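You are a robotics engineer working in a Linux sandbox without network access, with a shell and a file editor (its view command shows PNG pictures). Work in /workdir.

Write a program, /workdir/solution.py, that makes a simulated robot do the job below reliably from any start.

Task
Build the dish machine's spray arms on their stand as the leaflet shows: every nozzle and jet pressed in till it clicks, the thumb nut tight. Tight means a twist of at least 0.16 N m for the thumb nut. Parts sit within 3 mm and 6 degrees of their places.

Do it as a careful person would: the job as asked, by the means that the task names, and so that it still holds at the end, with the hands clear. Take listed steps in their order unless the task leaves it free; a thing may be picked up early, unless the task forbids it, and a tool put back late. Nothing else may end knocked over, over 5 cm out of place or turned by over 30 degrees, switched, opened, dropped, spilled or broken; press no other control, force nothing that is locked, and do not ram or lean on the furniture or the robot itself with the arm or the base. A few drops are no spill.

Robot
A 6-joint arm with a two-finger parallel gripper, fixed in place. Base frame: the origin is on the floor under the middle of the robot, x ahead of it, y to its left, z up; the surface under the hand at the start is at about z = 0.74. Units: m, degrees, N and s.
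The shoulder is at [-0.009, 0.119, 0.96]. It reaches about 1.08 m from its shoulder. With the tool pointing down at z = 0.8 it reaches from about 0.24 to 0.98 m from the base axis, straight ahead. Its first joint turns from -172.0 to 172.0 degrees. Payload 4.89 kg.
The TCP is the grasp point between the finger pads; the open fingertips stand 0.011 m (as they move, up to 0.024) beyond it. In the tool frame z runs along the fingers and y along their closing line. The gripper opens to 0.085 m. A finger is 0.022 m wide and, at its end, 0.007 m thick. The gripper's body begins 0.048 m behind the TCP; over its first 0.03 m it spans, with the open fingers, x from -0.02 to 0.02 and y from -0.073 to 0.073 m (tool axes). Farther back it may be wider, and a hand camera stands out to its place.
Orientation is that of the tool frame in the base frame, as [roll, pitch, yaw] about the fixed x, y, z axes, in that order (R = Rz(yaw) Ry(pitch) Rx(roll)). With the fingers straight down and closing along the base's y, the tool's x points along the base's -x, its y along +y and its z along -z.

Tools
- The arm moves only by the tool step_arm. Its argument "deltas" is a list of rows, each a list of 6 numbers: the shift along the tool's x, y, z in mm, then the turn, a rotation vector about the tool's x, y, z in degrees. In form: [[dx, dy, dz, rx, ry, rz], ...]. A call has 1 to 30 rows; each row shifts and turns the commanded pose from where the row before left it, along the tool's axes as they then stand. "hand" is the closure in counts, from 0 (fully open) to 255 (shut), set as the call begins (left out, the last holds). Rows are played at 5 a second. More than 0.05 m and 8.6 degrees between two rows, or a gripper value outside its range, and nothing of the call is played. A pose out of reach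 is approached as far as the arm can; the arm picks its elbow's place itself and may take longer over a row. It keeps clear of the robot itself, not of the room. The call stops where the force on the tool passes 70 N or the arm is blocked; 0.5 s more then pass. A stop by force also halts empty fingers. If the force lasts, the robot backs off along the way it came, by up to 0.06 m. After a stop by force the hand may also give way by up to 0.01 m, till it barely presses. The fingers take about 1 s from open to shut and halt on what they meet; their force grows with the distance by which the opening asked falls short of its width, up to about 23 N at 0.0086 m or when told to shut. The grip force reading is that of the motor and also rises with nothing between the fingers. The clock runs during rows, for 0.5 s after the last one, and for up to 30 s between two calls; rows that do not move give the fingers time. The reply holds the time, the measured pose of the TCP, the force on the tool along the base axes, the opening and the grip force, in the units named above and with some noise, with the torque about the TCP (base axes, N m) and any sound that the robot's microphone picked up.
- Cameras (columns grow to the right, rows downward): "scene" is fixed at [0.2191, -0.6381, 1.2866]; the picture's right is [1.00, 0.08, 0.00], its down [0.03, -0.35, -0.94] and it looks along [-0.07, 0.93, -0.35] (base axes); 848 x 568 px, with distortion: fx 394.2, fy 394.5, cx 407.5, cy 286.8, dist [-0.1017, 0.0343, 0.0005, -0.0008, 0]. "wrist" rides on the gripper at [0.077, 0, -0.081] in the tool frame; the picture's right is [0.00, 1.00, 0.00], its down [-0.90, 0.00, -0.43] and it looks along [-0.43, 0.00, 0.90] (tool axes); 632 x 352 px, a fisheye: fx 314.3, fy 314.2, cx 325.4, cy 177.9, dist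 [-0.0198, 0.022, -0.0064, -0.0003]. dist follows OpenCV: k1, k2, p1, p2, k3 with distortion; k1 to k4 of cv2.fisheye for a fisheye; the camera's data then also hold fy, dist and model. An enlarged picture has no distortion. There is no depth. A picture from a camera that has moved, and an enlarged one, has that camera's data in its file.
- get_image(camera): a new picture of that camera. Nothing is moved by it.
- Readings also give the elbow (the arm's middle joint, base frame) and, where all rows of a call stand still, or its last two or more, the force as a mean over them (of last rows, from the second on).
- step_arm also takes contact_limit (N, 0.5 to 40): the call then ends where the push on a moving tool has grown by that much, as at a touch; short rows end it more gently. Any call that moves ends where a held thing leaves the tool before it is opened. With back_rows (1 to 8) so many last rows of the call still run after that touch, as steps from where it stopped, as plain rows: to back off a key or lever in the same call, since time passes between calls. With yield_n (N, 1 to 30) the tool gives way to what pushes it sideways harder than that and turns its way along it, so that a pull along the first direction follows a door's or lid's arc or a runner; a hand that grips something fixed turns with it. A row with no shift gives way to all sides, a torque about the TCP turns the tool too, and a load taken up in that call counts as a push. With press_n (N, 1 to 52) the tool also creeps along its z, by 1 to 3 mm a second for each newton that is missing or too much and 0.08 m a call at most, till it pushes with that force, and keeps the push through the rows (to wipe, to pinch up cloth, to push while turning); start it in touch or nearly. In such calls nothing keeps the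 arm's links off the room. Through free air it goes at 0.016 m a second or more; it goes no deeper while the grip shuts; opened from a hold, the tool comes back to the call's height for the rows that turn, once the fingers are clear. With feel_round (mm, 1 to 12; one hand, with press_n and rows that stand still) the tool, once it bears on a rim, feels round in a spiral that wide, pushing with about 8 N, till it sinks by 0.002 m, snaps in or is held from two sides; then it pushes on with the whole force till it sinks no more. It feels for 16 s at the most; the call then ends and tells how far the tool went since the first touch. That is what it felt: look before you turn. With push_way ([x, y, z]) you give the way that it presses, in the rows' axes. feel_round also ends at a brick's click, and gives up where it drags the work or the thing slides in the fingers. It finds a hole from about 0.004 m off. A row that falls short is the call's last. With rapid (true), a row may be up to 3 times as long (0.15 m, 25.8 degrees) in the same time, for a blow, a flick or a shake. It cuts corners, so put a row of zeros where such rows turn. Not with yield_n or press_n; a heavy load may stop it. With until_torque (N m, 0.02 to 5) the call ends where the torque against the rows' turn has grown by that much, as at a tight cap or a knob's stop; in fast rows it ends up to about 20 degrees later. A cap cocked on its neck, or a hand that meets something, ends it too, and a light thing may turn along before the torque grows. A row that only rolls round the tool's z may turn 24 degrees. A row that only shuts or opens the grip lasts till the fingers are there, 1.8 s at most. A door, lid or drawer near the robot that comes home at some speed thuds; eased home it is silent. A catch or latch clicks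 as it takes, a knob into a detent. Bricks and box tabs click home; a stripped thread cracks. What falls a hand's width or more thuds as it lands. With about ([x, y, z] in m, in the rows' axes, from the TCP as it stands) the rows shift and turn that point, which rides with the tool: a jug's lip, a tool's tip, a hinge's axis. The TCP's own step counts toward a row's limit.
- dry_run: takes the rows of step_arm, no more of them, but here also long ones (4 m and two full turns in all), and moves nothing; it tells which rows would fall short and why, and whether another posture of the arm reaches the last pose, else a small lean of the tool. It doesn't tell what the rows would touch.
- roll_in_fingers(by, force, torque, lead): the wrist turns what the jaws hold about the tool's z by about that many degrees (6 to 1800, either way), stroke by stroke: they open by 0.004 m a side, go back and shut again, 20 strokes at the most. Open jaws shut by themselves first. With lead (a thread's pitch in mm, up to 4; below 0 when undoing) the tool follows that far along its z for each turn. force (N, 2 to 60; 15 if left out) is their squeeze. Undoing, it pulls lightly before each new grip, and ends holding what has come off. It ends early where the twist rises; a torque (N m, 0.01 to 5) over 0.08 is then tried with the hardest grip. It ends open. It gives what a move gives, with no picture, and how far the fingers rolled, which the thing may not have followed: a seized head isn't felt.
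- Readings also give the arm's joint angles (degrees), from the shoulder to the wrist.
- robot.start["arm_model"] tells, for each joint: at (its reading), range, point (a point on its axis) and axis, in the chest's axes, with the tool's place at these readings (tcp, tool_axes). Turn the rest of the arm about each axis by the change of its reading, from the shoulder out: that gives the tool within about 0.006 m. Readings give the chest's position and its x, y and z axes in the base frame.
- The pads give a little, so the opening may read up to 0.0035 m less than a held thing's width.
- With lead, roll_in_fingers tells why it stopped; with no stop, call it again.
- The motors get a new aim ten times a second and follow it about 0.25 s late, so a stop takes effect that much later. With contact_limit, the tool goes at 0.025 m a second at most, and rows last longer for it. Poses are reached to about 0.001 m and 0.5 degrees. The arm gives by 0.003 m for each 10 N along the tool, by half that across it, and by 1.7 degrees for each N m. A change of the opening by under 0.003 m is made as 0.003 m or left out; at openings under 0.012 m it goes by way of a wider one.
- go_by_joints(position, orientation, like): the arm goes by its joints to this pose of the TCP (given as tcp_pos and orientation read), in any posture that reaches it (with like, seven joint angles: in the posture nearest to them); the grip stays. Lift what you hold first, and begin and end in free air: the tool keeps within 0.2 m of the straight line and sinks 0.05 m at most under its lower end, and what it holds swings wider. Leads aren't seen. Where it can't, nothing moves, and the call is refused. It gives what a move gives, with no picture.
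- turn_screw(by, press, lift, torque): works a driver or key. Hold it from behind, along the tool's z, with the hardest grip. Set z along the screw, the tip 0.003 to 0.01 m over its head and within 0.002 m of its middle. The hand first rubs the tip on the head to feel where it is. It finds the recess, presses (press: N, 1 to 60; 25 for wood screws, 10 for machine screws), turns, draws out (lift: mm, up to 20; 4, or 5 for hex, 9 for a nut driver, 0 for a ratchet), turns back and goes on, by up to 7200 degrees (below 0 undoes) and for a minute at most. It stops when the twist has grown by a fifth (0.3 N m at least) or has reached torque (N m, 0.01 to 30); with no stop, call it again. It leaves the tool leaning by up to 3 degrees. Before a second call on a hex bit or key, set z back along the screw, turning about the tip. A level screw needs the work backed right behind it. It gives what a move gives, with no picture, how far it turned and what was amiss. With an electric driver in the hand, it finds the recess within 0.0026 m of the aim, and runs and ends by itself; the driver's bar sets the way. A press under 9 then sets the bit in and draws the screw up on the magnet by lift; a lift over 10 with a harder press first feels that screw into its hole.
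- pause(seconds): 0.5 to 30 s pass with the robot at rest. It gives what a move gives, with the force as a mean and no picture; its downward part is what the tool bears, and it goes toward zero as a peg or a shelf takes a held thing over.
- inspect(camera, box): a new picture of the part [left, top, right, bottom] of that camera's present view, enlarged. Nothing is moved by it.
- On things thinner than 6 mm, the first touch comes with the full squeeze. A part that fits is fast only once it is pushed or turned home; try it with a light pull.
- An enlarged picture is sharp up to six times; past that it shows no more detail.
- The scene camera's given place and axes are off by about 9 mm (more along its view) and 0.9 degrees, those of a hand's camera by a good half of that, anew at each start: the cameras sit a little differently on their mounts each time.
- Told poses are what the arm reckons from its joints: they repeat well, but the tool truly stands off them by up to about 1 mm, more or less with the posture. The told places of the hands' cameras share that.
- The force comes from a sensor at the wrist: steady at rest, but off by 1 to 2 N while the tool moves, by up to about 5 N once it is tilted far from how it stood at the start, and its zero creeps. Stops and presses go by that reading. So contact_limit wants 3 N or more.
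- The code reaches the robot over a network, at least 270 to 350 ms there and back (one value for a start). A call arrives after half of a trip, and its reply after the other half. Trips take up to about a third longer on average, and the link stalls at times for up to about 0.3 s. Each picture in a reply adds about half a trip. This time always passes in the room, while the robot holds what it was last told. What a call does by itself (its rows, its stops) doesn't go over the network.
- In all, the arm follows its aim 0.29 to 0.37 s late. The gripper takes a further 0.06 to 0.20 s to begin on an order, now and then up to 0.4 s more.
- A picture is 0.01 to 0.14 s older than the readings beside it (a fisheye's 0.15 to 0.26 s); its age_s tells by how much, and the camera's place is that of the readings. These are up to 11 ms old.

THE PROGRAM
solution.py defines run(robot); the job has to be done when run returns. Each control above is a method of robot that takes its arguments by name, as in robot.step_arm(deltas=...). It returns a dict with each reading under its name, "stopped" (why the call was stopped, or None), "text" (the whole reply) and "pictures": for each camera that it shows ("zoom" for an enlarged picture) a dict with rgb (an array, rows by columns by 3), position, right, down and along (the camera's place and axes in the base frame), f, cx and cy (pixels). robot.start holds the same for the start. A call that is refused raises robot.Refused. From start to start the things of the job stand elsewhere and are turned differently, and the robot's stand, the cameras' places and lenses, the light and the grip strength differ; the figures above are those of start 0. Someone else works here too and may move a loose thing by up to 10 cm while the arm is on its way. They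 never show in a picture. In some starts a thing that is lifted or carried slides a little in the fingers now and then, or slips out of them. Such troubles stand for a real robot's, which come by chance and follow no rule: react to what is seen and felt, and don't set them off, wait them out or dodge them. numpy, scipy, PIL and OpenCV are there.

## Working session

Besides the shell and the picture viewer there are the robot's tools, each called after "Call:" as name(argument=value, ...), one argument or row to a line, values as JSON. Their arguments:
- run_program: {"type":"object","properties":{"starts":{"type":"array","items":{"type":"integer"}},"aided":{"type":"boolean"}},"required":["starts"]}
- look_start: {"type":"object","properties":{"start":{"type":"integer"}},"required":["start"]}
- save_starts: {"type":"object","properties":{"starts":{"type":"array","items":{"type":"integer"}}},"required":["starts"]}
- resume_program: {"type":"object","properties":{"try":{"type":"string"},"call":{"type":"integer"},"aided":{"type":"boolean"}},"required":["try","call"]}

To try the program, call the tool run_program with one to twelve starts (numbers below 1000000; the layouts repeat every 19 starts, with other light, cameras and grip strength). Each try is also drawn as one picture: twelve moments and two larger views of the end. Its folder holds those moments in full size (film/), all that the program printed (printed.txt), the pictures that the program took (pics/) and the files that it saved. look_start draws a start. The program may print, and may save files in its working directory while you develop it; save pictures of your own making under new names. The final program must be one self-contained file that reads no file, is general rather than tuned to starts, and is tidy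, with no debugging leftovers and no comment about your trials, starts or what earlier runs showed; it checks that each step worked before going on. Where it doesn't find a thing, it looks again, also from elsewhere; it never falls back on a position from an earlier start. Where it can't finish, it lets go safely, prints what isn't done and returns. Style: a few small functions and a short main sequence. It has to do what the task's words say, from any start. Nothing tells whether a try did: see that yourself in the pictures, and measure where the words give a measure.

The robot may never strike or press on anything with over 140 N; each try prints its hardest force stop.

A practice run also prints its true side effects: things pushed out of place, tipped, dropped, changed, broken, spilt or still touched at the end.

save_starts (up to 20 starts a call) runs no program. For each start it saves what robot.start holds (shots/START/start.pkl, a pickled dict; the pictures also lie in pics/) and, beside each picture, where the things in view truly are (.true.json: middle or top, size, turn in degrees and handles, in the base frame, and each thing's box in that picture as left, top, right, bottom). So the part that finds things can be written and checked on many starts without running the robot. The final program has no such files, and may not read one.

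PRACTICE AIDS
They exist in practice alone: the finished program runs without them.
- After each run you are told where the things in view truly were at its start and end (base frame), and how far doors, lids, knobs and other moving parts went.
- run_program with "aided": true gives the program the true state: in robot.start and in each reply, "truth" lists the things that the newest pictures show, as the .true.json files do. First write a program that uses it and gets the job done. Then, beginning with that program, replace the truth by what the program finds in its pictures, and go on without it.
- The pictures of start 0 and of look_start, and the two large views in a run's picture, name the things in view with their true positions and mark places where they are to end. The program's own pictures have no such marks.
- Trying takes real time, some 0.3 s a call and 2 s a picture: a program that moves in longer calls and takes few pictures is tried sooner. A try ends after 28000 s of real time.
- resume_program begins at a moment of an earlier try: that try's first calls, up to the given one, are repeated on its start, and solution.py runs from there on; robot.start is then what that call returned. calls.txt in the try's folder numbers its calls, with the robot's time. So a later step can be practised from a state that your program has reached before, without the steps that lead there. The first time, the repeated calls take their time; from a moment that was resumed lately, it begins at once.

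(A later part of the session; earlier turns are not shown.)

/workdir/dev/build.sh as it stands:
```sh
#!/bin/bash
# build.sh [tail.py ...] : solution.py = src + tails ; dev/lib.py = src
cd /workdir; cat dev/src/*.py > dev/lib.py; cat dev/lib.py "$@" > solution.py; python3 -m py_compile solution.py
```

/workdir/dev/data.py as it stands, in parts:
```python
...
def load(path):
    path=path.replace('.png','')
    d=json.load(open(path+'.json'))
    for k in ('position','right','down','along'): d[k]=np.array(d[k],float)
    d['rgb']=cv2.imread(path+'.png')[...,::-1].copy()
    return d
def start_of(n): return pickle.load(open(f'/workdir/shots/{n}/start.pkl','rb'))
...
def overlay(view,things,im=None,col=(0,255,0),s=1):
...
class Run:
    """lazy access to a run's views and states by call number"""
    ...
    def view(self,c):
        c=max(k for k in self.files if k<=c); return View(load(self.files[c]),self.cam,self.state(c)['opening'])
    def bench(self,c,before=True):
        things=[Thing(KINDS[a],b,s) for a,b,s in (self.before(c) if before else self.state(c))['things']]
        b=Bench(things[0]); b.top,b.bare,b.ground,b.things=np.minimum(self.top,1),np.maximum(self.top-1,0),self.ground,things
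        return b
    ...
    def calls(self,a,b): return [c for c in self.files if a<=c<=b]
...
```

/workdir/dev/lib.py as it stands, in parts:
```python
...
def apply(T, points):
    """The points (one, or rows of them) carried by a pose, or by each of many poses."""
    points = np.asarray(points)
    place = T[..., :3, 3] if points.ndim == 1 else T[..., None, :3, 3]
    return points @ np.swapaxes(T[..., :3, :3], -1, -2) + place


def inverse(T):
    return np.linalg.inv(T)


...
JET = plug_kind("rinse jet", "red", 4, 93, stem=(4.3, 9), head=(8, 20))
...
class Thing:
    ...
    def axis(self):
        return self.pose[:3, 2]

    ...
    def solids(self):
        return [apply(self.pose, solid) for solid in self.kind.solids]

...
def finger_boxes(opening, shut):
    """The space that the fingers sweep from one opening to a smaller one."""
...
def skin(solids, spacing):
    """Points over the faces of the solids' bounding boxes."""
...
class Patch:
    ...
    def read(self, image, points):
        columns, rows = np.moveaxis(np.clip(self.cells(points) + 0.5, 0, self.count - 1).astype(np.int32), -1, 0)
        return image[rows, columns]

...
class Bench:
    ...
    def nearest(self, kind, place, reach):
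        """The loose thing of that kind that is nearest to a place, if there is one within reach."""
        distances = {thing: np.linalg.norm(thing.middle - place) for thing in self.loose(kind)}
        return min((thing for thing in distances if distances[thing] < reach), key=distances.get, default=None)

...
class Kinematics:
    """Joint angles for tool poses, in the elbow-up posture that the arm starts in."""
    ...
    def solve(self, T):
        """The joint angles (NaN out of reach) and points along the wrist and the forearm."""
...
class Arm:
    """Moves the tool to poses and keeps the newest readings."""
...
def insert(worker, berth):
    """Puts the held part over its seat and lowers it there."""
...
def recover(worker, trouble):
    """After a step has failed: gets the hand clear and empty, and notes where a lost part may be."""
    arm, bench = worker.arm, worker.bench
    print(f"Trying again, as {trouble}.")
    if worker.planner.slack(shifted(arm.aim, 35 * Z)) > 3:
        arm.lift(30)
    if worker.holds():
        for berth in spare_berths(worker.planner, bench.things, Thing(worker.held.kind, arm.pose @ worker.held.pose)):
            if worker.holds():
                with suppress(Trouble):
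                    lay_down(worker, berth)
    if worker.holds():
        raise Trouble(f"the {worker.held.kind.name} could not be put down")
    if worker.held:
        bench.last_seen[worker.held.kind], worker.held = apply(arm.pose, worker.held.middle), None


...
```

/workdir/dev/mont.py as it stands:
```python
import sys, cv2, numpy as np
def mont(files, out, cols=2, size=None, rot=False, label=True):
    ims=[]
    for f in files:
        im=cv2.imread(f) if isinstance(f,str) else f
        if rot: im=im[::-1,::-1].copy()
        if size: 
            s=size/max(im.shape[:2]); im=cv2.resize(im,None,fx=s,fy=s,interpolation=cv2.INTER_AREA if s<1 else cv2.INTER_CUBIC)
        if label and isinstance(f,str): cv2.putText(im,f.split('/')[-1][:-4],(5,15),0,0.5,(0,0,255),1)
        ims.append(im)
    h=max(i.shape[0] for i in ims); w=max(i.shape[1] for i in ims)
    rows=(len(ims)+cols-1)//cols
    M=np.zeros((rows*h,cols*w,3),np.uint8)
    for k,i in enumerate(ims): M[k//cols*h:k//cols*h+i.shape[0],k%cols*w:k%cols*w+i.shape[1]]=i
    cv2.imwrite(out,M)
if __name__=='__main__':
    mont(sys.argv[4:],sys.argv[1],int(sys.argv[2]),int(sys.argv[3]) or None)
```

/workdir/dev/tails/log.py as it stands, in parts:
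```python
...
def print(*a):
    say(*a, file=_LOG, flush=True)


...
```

View /workdir/v/a.png

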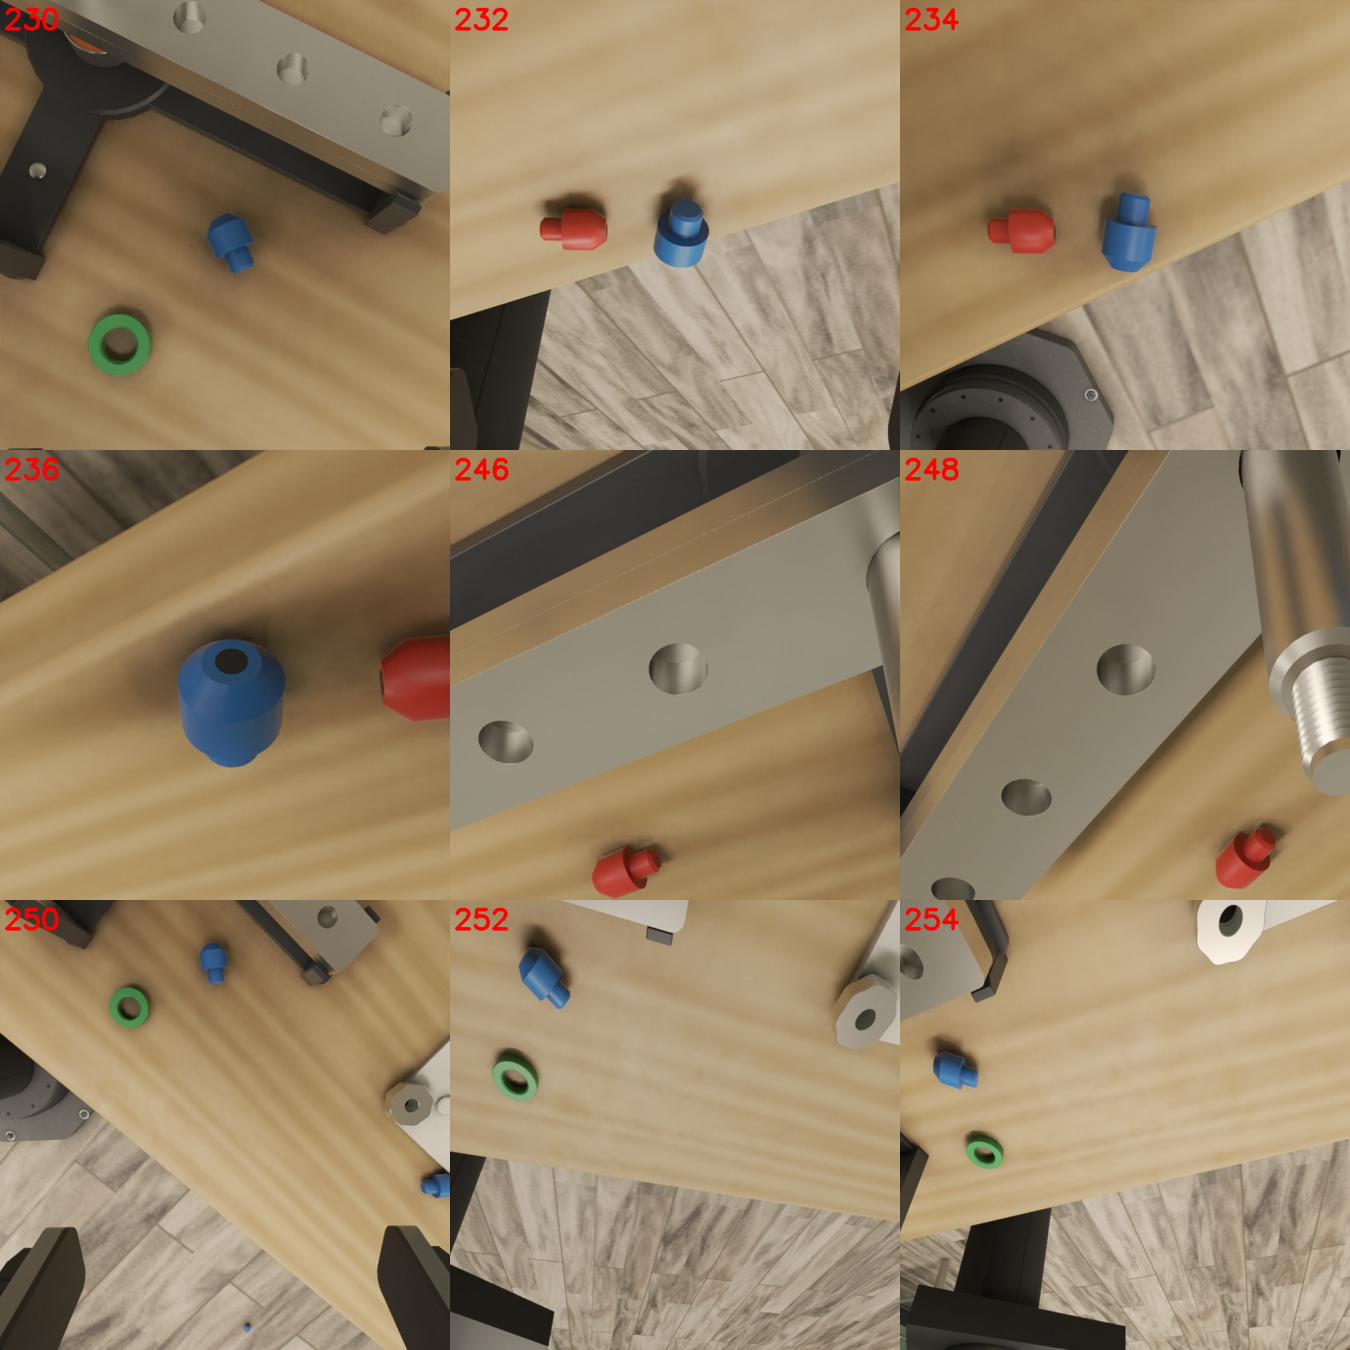

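```bash
cd /workdir && cat > /tmp/a.py <<'E'
import sys; sys.path.insert(0,'/workdir/dev')
from data import *
from scipy.spatial import cKDTree
r=Run('031_start2')
b=r.bench(238)
jet=b.nearest(JET,np.array([526,-48,748]),30); print(jet.middle,jet.axis.round(2).tolist())
for c in range(235,243):
    if c in r.states:
        s=r.states[c]; T=s['aim']; op=s['opening']
        P=apply(T,skin(finger_boxes(op,op),1.0)); Q=np.vstack([jet.solids[1]*(1-t)+np.roll(jet.solids[1],40,0)*t for t in np.linspace(0,1,12)])
        d,i=cKDTree(P).query(Q); print(c,T[:3,3],round(op,1),'dist %.1f'%d.min(), apply(inverse(T),Q[d.argmin()]))
v=r.view(234); im=overlay(v,[jet],s=1); v2=r.view(236); im2=overlay(v2,[jet])
mont([im,im2],'/workdir/v/a.png',2,632)
print(open(r.folder+'/calls.txt').read().split('\n')[233:245])
E
python3 /tmp/a.py; grep -h "take " runs/0{29,30}_*/trace.txt | grep -o "room [0-9]*\( ROUGH\)\?" | sort | uniq -c; grep -A1 "examine.*\[ *5[34].* -8" runs/030_start59/trace.txt
```

```text
[526.  -49.3 748.2] [0.32, -0.95, -0.03]
236 [524.3 -90.4 813.1] 84.8 dist 44.9 [20.7 44.8 53.6]
237 [523.7 -91.2 810.1] 26.0 dist 33.8 [21.2 32.1 52.5]
238 [523.4 -91.1 767. ] 26.0 dist 5.5 [ 0.6 29.7 18.7]
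239 [523.4 -91.1 767. ] 20.0 dist 7.3 [ 0.4 28.8 19.4]
240 [523.9 -91.1 797.5] 20.0 dist 24.6 [15.9 32.  41.9]
241 [526.6 -70.2 814.4] 20.0 dist 34.7 [23.5  6.6 55.2]
242 [532.1 -28.4 816.9] 33.5 dist 31.1 [ 20.9 -31.8  50.4]
['234 575.5 s inspect', '235 583.6 s step_arm', '236 583.9 s inspect', '237 587.6 s step_arm', '238 590.8 s step_arm', '239 592.7 s step_arm', '240 594.3 s step_arm', '241 595.9 s step_arm', '242 597.5 s step_arm', '243 599.6 s step_arm', '244 601.2 s step_arm', '245 604.7 s step_arm']
    441 room 10
      2 room 11 ROUGH
     10 room 13 ROUGH
      6 room 15 ROUGH
     12 room 6
[165] examine -> wash nozzle [537.1 -87.7 751.5] tilt 91 q0.97
[165] take lean 24U cost 6.7 room 6 cover 9.0
```

```bash
cd /workdir && cat > dev/tails/exp.py <<'E'


def run(robot):
    arm = Arm(robot) if "arm_model" in robot.start else None
    def jets(tag):
        r = robot.inspect(camera="wrist", box=[200, 60, 450, 300])
        print(tag, r.get("tcp_pos"), r.get("gripper_width"), [t["centre"] for t in r["truth"]["things"] if t["name"] == "rinse jet"] if isinstance(r["truth"], dict) else [t["centre"] for t in r["truth"] if t["name"] == "rinse jet"])
    R = Rotation.from_euler("xyz", robot.start["orientation"], degrees=True).as_matrix()
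    down = (R.T @ -Z)
    jets("top")
    for d in (24, 6, 4, 3, 3, 3):
        robot.step_arm(deltas=[[*(down * d / 3).tolist(), 0, 0, 0]] * 3, contact_limit=6)
        robot.pause(seconds=1)
        jets(d)
    robot.step_arm(deltas=[[0] * 6] * 3, hand=255)
    robot.pause(seconds=1)
    jets("shut")
    robot.step_arm(deltas=[[*(down * -15).tolist(), 0, 0, 0]] * 2)
    robot.pause(seconds=1)
    jets("up")
E
sed -i '/arm = Arm/d' dev/tails/exp.py; dev/build.sh dev/tails/exp.py
```

```text
(no output)
```

Call:
resume_program(
  try="031_start2",
  call=237,
  aided=true,
)

```text
start 2: the program ran to its end; ended at 620 s after 25 calls; force stops 0; side effects: wa nozzle4 is still touched; picture: runs/032_start2/film.png
truly, at the start (base frame, m): wash arm middle [0.445, 0.454, 0.751], turned -21.0 degrees; rinse arm middle [0.222, 0.583, 0.748], turned 70.0 degrees; thrust bearing middle [0.548, 0.039, 0.745], turned 5.0 degrees; spacer sleeve middle [0.838, -0.109, 0.753], turned -138.0 degrees; top washer middle [0.467, 0.081, 0.744], turned -61.0 degrees; wash nozzle middle [0.978, 0.06, 0.75], turned 156.0 degrees; wash nozzle middle [0.646, -0.19, 0.75], turned -157.0 degrees; wash nozzle middle [0.637, 0.072, 0.75], turned 58.0 degrees; wash nozzle middle [0.953, -0.001, 0.75], turned 153.0 degrees; wash nozzle middle [0.54, -0.087, 0.75], turned 11.0 degrees; wash nozzle middle [0.72, -0.079, 0.75], turned -88.0 degrees; rinse jet middle [0.679, 0.308, 0.748], turned 39.0 degrees; rinse jet middle [0.903, -0.028, 0.748], turned -32.0 degrees; rinse jet middle [0.585, 0.132, 0.754], turned -124.0 degrees; rinse jet middle [0.526, -0.048, 0.748], turned 109.0 degrees; thumb nut middle [0.683, -0.002, 0.757], turned 128.0 degrees
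truly, at the end (base frame, m): wash arm middle [0.508, 0.226, 0.781], turned -45.0 degrees; rinse arm middle [0.222, 0.583, 0.748], turned 70.0 degrees; thrust bearing middle [0.509, 0.227, 0.765], turned 14.0 degrees; spacer sleeve middle [0.838, -0.109, 0.753], turned -138.0 degrees; top washer middle [0.467, 0.081, 0.744], turned -61.0 degrees; wash nozzle middle [0.978, 0.06, 0.75], turned 156.0 degrees; wash nozzle middle [0.534, 0.109, 0.75], turned 6.0 degrees; wash nozzle middle [0.473, 0.262, 0.795], turned -86.0 degrees; wash nozzle middle [0.953, -0.001, 0.75], turned 153.0 degrees; wash nozzle middle [0.541, -0.087, 0.779], turned -73.0 degrees; wash nozzle middle [0.72, -0.079, 0.75], turned -88.0 degrees; rinse jet middle [0.903, -0.028, 0.748], turned -32.0 degrees; rinse jet middle [0.66, 0.212, 0.748], turned 50.0 degrees; rinse jet middle [0.526, -0.048, 0.748], turned 109.0 degrees; thumb nut middle [0.683, -0.002, 0.757], turned 128.0 degrees; nozzle board middle [0.821, 0.038, 0.749], turned -44.0 degrees
top None None [[0.679, 0.308, 0.748], [0.903, -0.028, 0.748], [0.66, 0.212, 0.748], [0.526, -0.048, 0.748]]
24 None None [[0.679, 0.308, 0.748], [0.903, -0.028, 0.748], [0.66, 0.212, 0.748], [0.526, -0.048, 0.748]]
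6 None None [[0.679, 0.308, 0.748], [0.903, -0.028, 0.748], [0.66, 0.212, 0.748], [0.526, -0.048, 0.748]]
4 None None [[0.679, 0.308, 0.748], [0.903, -0.028, 0.748], [0.66, 0.212, 0.748], [0.526, -0.048, 0.748]]
3 None None [[0.679, 0.308, 0.748], [0.903, -0.028, 0.748], [0.66, 0.212, 0.748], [0.526, -0.048, 0.748]]
3 None None [[0.679, 0.308, 0.748], [0.903, -0.028, 0.748], [0.66, 0.212, 0.748], [0.526, -0.048, 0.748]]
3 None None [[0.679, 0.308, 0.748], [0.903, -0.028, 0.748], [0.66, 0.212, 0.748], [0.526, -0.048, 0.748]]
shut None None [[0.679, 0.308, 0.748], [0.903, -0.028, 0.748], [0.66, 0.212, 0.748], [0.526, -0.048, 0.748]]
up None None [[0.679, 0.308, 0.748], [0.903, -0.028, 0.748], [0.66, 0.212, 0.748], [0.526, -0.048, 0.748]]
```

```bash
cd /workdir && grep -n "FORCED\|examine\|Trying\|set_aside\|search" runs/031_start6/trace.txt | sed -n '/\[548\] FORCED/,/\[1[23]..\] search/p' | cut -d: -f2- | cut -c1-130 | sed 's/Trying again, as/  !/' | head -90; grep "examine" runs/031_start3/trace.txt | tail -2; cat > /tmp/a.py <<'E'
import sys,glob; sys.path.insert(0,'/workdir/dev')
from data import *
import collections
J=[]
for f in glob.glob('/workdir/runs/0[23][90]_*/states.pkl'):
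    S=pickle.load(open(f,'rb')); n=int(f.split('start')[1].split('/')[0]); kin=Kinematics(start_of(n%19))
    J.append(kin.solve(np.array([s['aim'] for s in S.values()]))[0])
J=np.vstack(J); print(np.nanpercentile(J[:,1],[0,0.1,1,5,20])); print(J[J[:,1]<-12][:,:2].round().tolist()[:40])
E
python3 /tmp/a.py
```

```text
[548] FORCED DROP rinse jet row 5/25 at [ 442.3 -498.6  806. ] stand frame [-298.8  126.1   65.6]
  ! it was dropped.
[562] examine -> rinse jet [ 479.  -335.5  749.3] tilt 91 q0.91
  ! the rinse jet is not in the fingers.
[581] examine -> rinse jet [ 477.6 -338.4  749. ] tilt 91 q0.84
  ! the rinse jet is not in the fingers.
[614] examine -> rinse jet [ 598.1 -547.3  756.3] tilt 92 q0.91
[614] set_aside rinse jet
[622] FORCED DROP rinse jet row 4/22 at [ 619.4 -387.   810.6] stand frame [-186.6  -50.6   70.2]
  ! it was dropped.
[638] examine -> rinse jet [ 612.7 -454.1  753.5] tilt 84 q0.57
[638] set_aside rinse jet
  ! there is no room to grip the rinse jet.
[647] examine -> rinse jet [ 612.3 -455.5  758.8] tilt 88 q0.63
[647] set_aside rinse jet
  ! there is no room to grip the rinse jet.
[656] examine -> rinse jet [ 615.4 -455.5  754.4] tilt 92 q0.65
[656] set_aside rinse jet
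  ! there is no room to grip the rinse jet.
[663] examine -> rinse jet [ 377.6 -551.8  750.8] tilt 176 q0.91
[663] set_aside rinse jet
[671] FORCED DROP rinse jet row 23/44 at [ 531.3 -199.3  888.8] stand frame [  0.8  38.2 148.3]
  ! it was dropped.
[709] examine -> rinse jet [ 485.6 -129.   748.6] tilt 90 q1.00
[709] set_aside rinse jet
  ! the rinse jet is not in the fingers.
[727] examine -> rinse jet [609.3  68.2 749. ] tilt 91 q0.94
[752] examine -> rinse jet [ 469.6 -419.6  752.1] tilt 161 q0.94
[752] set_aside rinse jet
[760] FORCED DROP rinse jet row 3/23 at [ 499.8 -340.7  803.9] stand frame [-140.7   69.2   63.5]
  ! it was dropped.
  ! the rinse jet is no longer there.
[779] examine -> rinse jet [ 474.4 -401.6  748.4] tilt 90 q0.95
[779] set_aside rinse jet
[796] examine -> rinse jet [ 456.6 -336.9  748.4] tilt 91 q0.98
[819] examine -> rinse jet [ 613.3 -455.   759.7] tilt 89 q0.61
[819] set_aside rinse jet
  ! the rinse jet is not where it was.
  ! the rinse jet is no longer there.
  ! the rinse jet is no longer there.
  ! the rinse jet is no longer there.
  ! the rinse jet is no longer there.
  ! the rinse jet is no longer there.
  ! the rinse jet is no longer there.
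  ! the rinse jet is no longer there.
  ! the rinse jet is no longer there.
  ! the rinse jet is no longer there.
  ! the rinse jet is no longer there.
  ! the rinse jet is no longer there.
[1090] examine -> rinse jet [ 613.3 -452.6  752. ] tilt 89 q0.62
[1090] set_aside rinse jet
  ! there is no room to grip the rinse jet.
[1095] examine -> rinse jet [ 613.6 -456.7  756.3] tilt 95 q0.58
[1095] set_aside rinse jet
  ! there is no room to grip the rinse jet.
[1104] examine -> rinse jet [ 613.8 -454.6  765.5] tilt 86 q0.95
[1104] set_aside rinse jet
[1120] examine -> rinse jet [673.7  48.  748.5] tilt 92 q0.96
[1142] examine -> top washer [ 630.8 -305.2  745.5] tilt 1 q0.85
[1160] examine -> thumb nut [ 644.8 -654.3  749. ] tilt 1 q0.88
[1168] FORCED DROP thumb nut row 5/16 at [ 613.4 -465.2  836.5] stand frame [-264.8  -44.8   96.1]
  ! it was dropped.
  ! the thumb nut is no longer there.
[1247] search -> thumb nut [] lacking 1
[968] examine -> rinse jet [499.8 308.2 749.6] tilt 91 q0.95
[995] examine -> rinse jet [499.6 308.6 749.1] tilt 92 q0.83
[-20.8 -16.9 -10.3   3.5  19.9]
[[-16.0, -17.0], [-18.0, -21.0], [-62.0, -14.0], [-62.0, -17.0], [2.0, -15.0], [58.0, -16.0], [66.0, -13.0], [59.0, -16.0], [66.0, -13.0], [-20.0, -14.0], [12.0, -16.0], [37.0, -13.0], [5.0, -13.0], [41.0, -12.0], [-14.0, -15.0], [-15.0, -12.0], [41.0, -12.0], [2.0, -19.0], [-15.0, -12.0], [-11.0, -15.0], [-6.0, -12.0], [31.0, -20.0], [8.0, -16.0], [37.0, -13.0], [5.0, -13.0], [-26.0, -15.0], [36.0, -17.0], [-26.0, -17.0], [-2.0, -12.0], [29.0, -12.0], [-62.0, -13.0], [-62.0, -17.0], [-7.0, -17.0], [-7.0, -20.0], [-21.0, -17.0]]
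```

```bash
cd /workdir && ls && ls dev dev/src dev/tails && wc -l dev/src/*.py && cat dev/build.sh
```

```text
__pycache__
dev
pics
runs
shots
solution.py
start0
v
dev:
base.py
build.sh
cmp.py
col.pkl
data.py
ed.py
good_030.py
hands.py
ik0.py
large.pkl
lib.py
mont.py
ov1.py
p6.pkl
seatsets.py
sol_029.py
src
t_111.py
t_cal.py
t_col.py
t_detect.py
t_dims.py
t_drab.py
t_grip.py
t_hand.py
t_hem.py
t_lag.py
t_map.py
t_survey.py
t_tri.py
tails
tools.py
tr.sh

dev/src:
00_head.py
10_shapes.py
20_vision.py
30_detect.py
35_bench.py
40_arm.py
50_plan.py
55_grip.py
60_job.py
70_handle.py

dev/tails:
bare.py
calib.py
drop.py
exp.py
exp1.py
exp2.py
exp3.py
log.py
probe.py
survey0.py
survey1.py
trace.py
track.py
  111 dev/src/00_head.py
  201 dev/src/10_shapes.py
  228 dev/src/20_vision.py
  160 dev/src/30_detect.py
  173 dev/src/35_bench.py
  148 dev/src/40_arm.py
  101 dev/src/50_plan.py
  205 dev/src/55_grip.py
  221 dev/src/60_job.py
  382 dev/src/70_handle.py
 1930 total
#!/bin/bash
# build.sh [tail.py ...] : solution.py = src + tails ; dev/lib.py = src
cd /workdir; cat dev/src/*.py > dev/lib.py; cat dev/lib.py "$@" > solution.py; python3 -m py_compile solution.py
```

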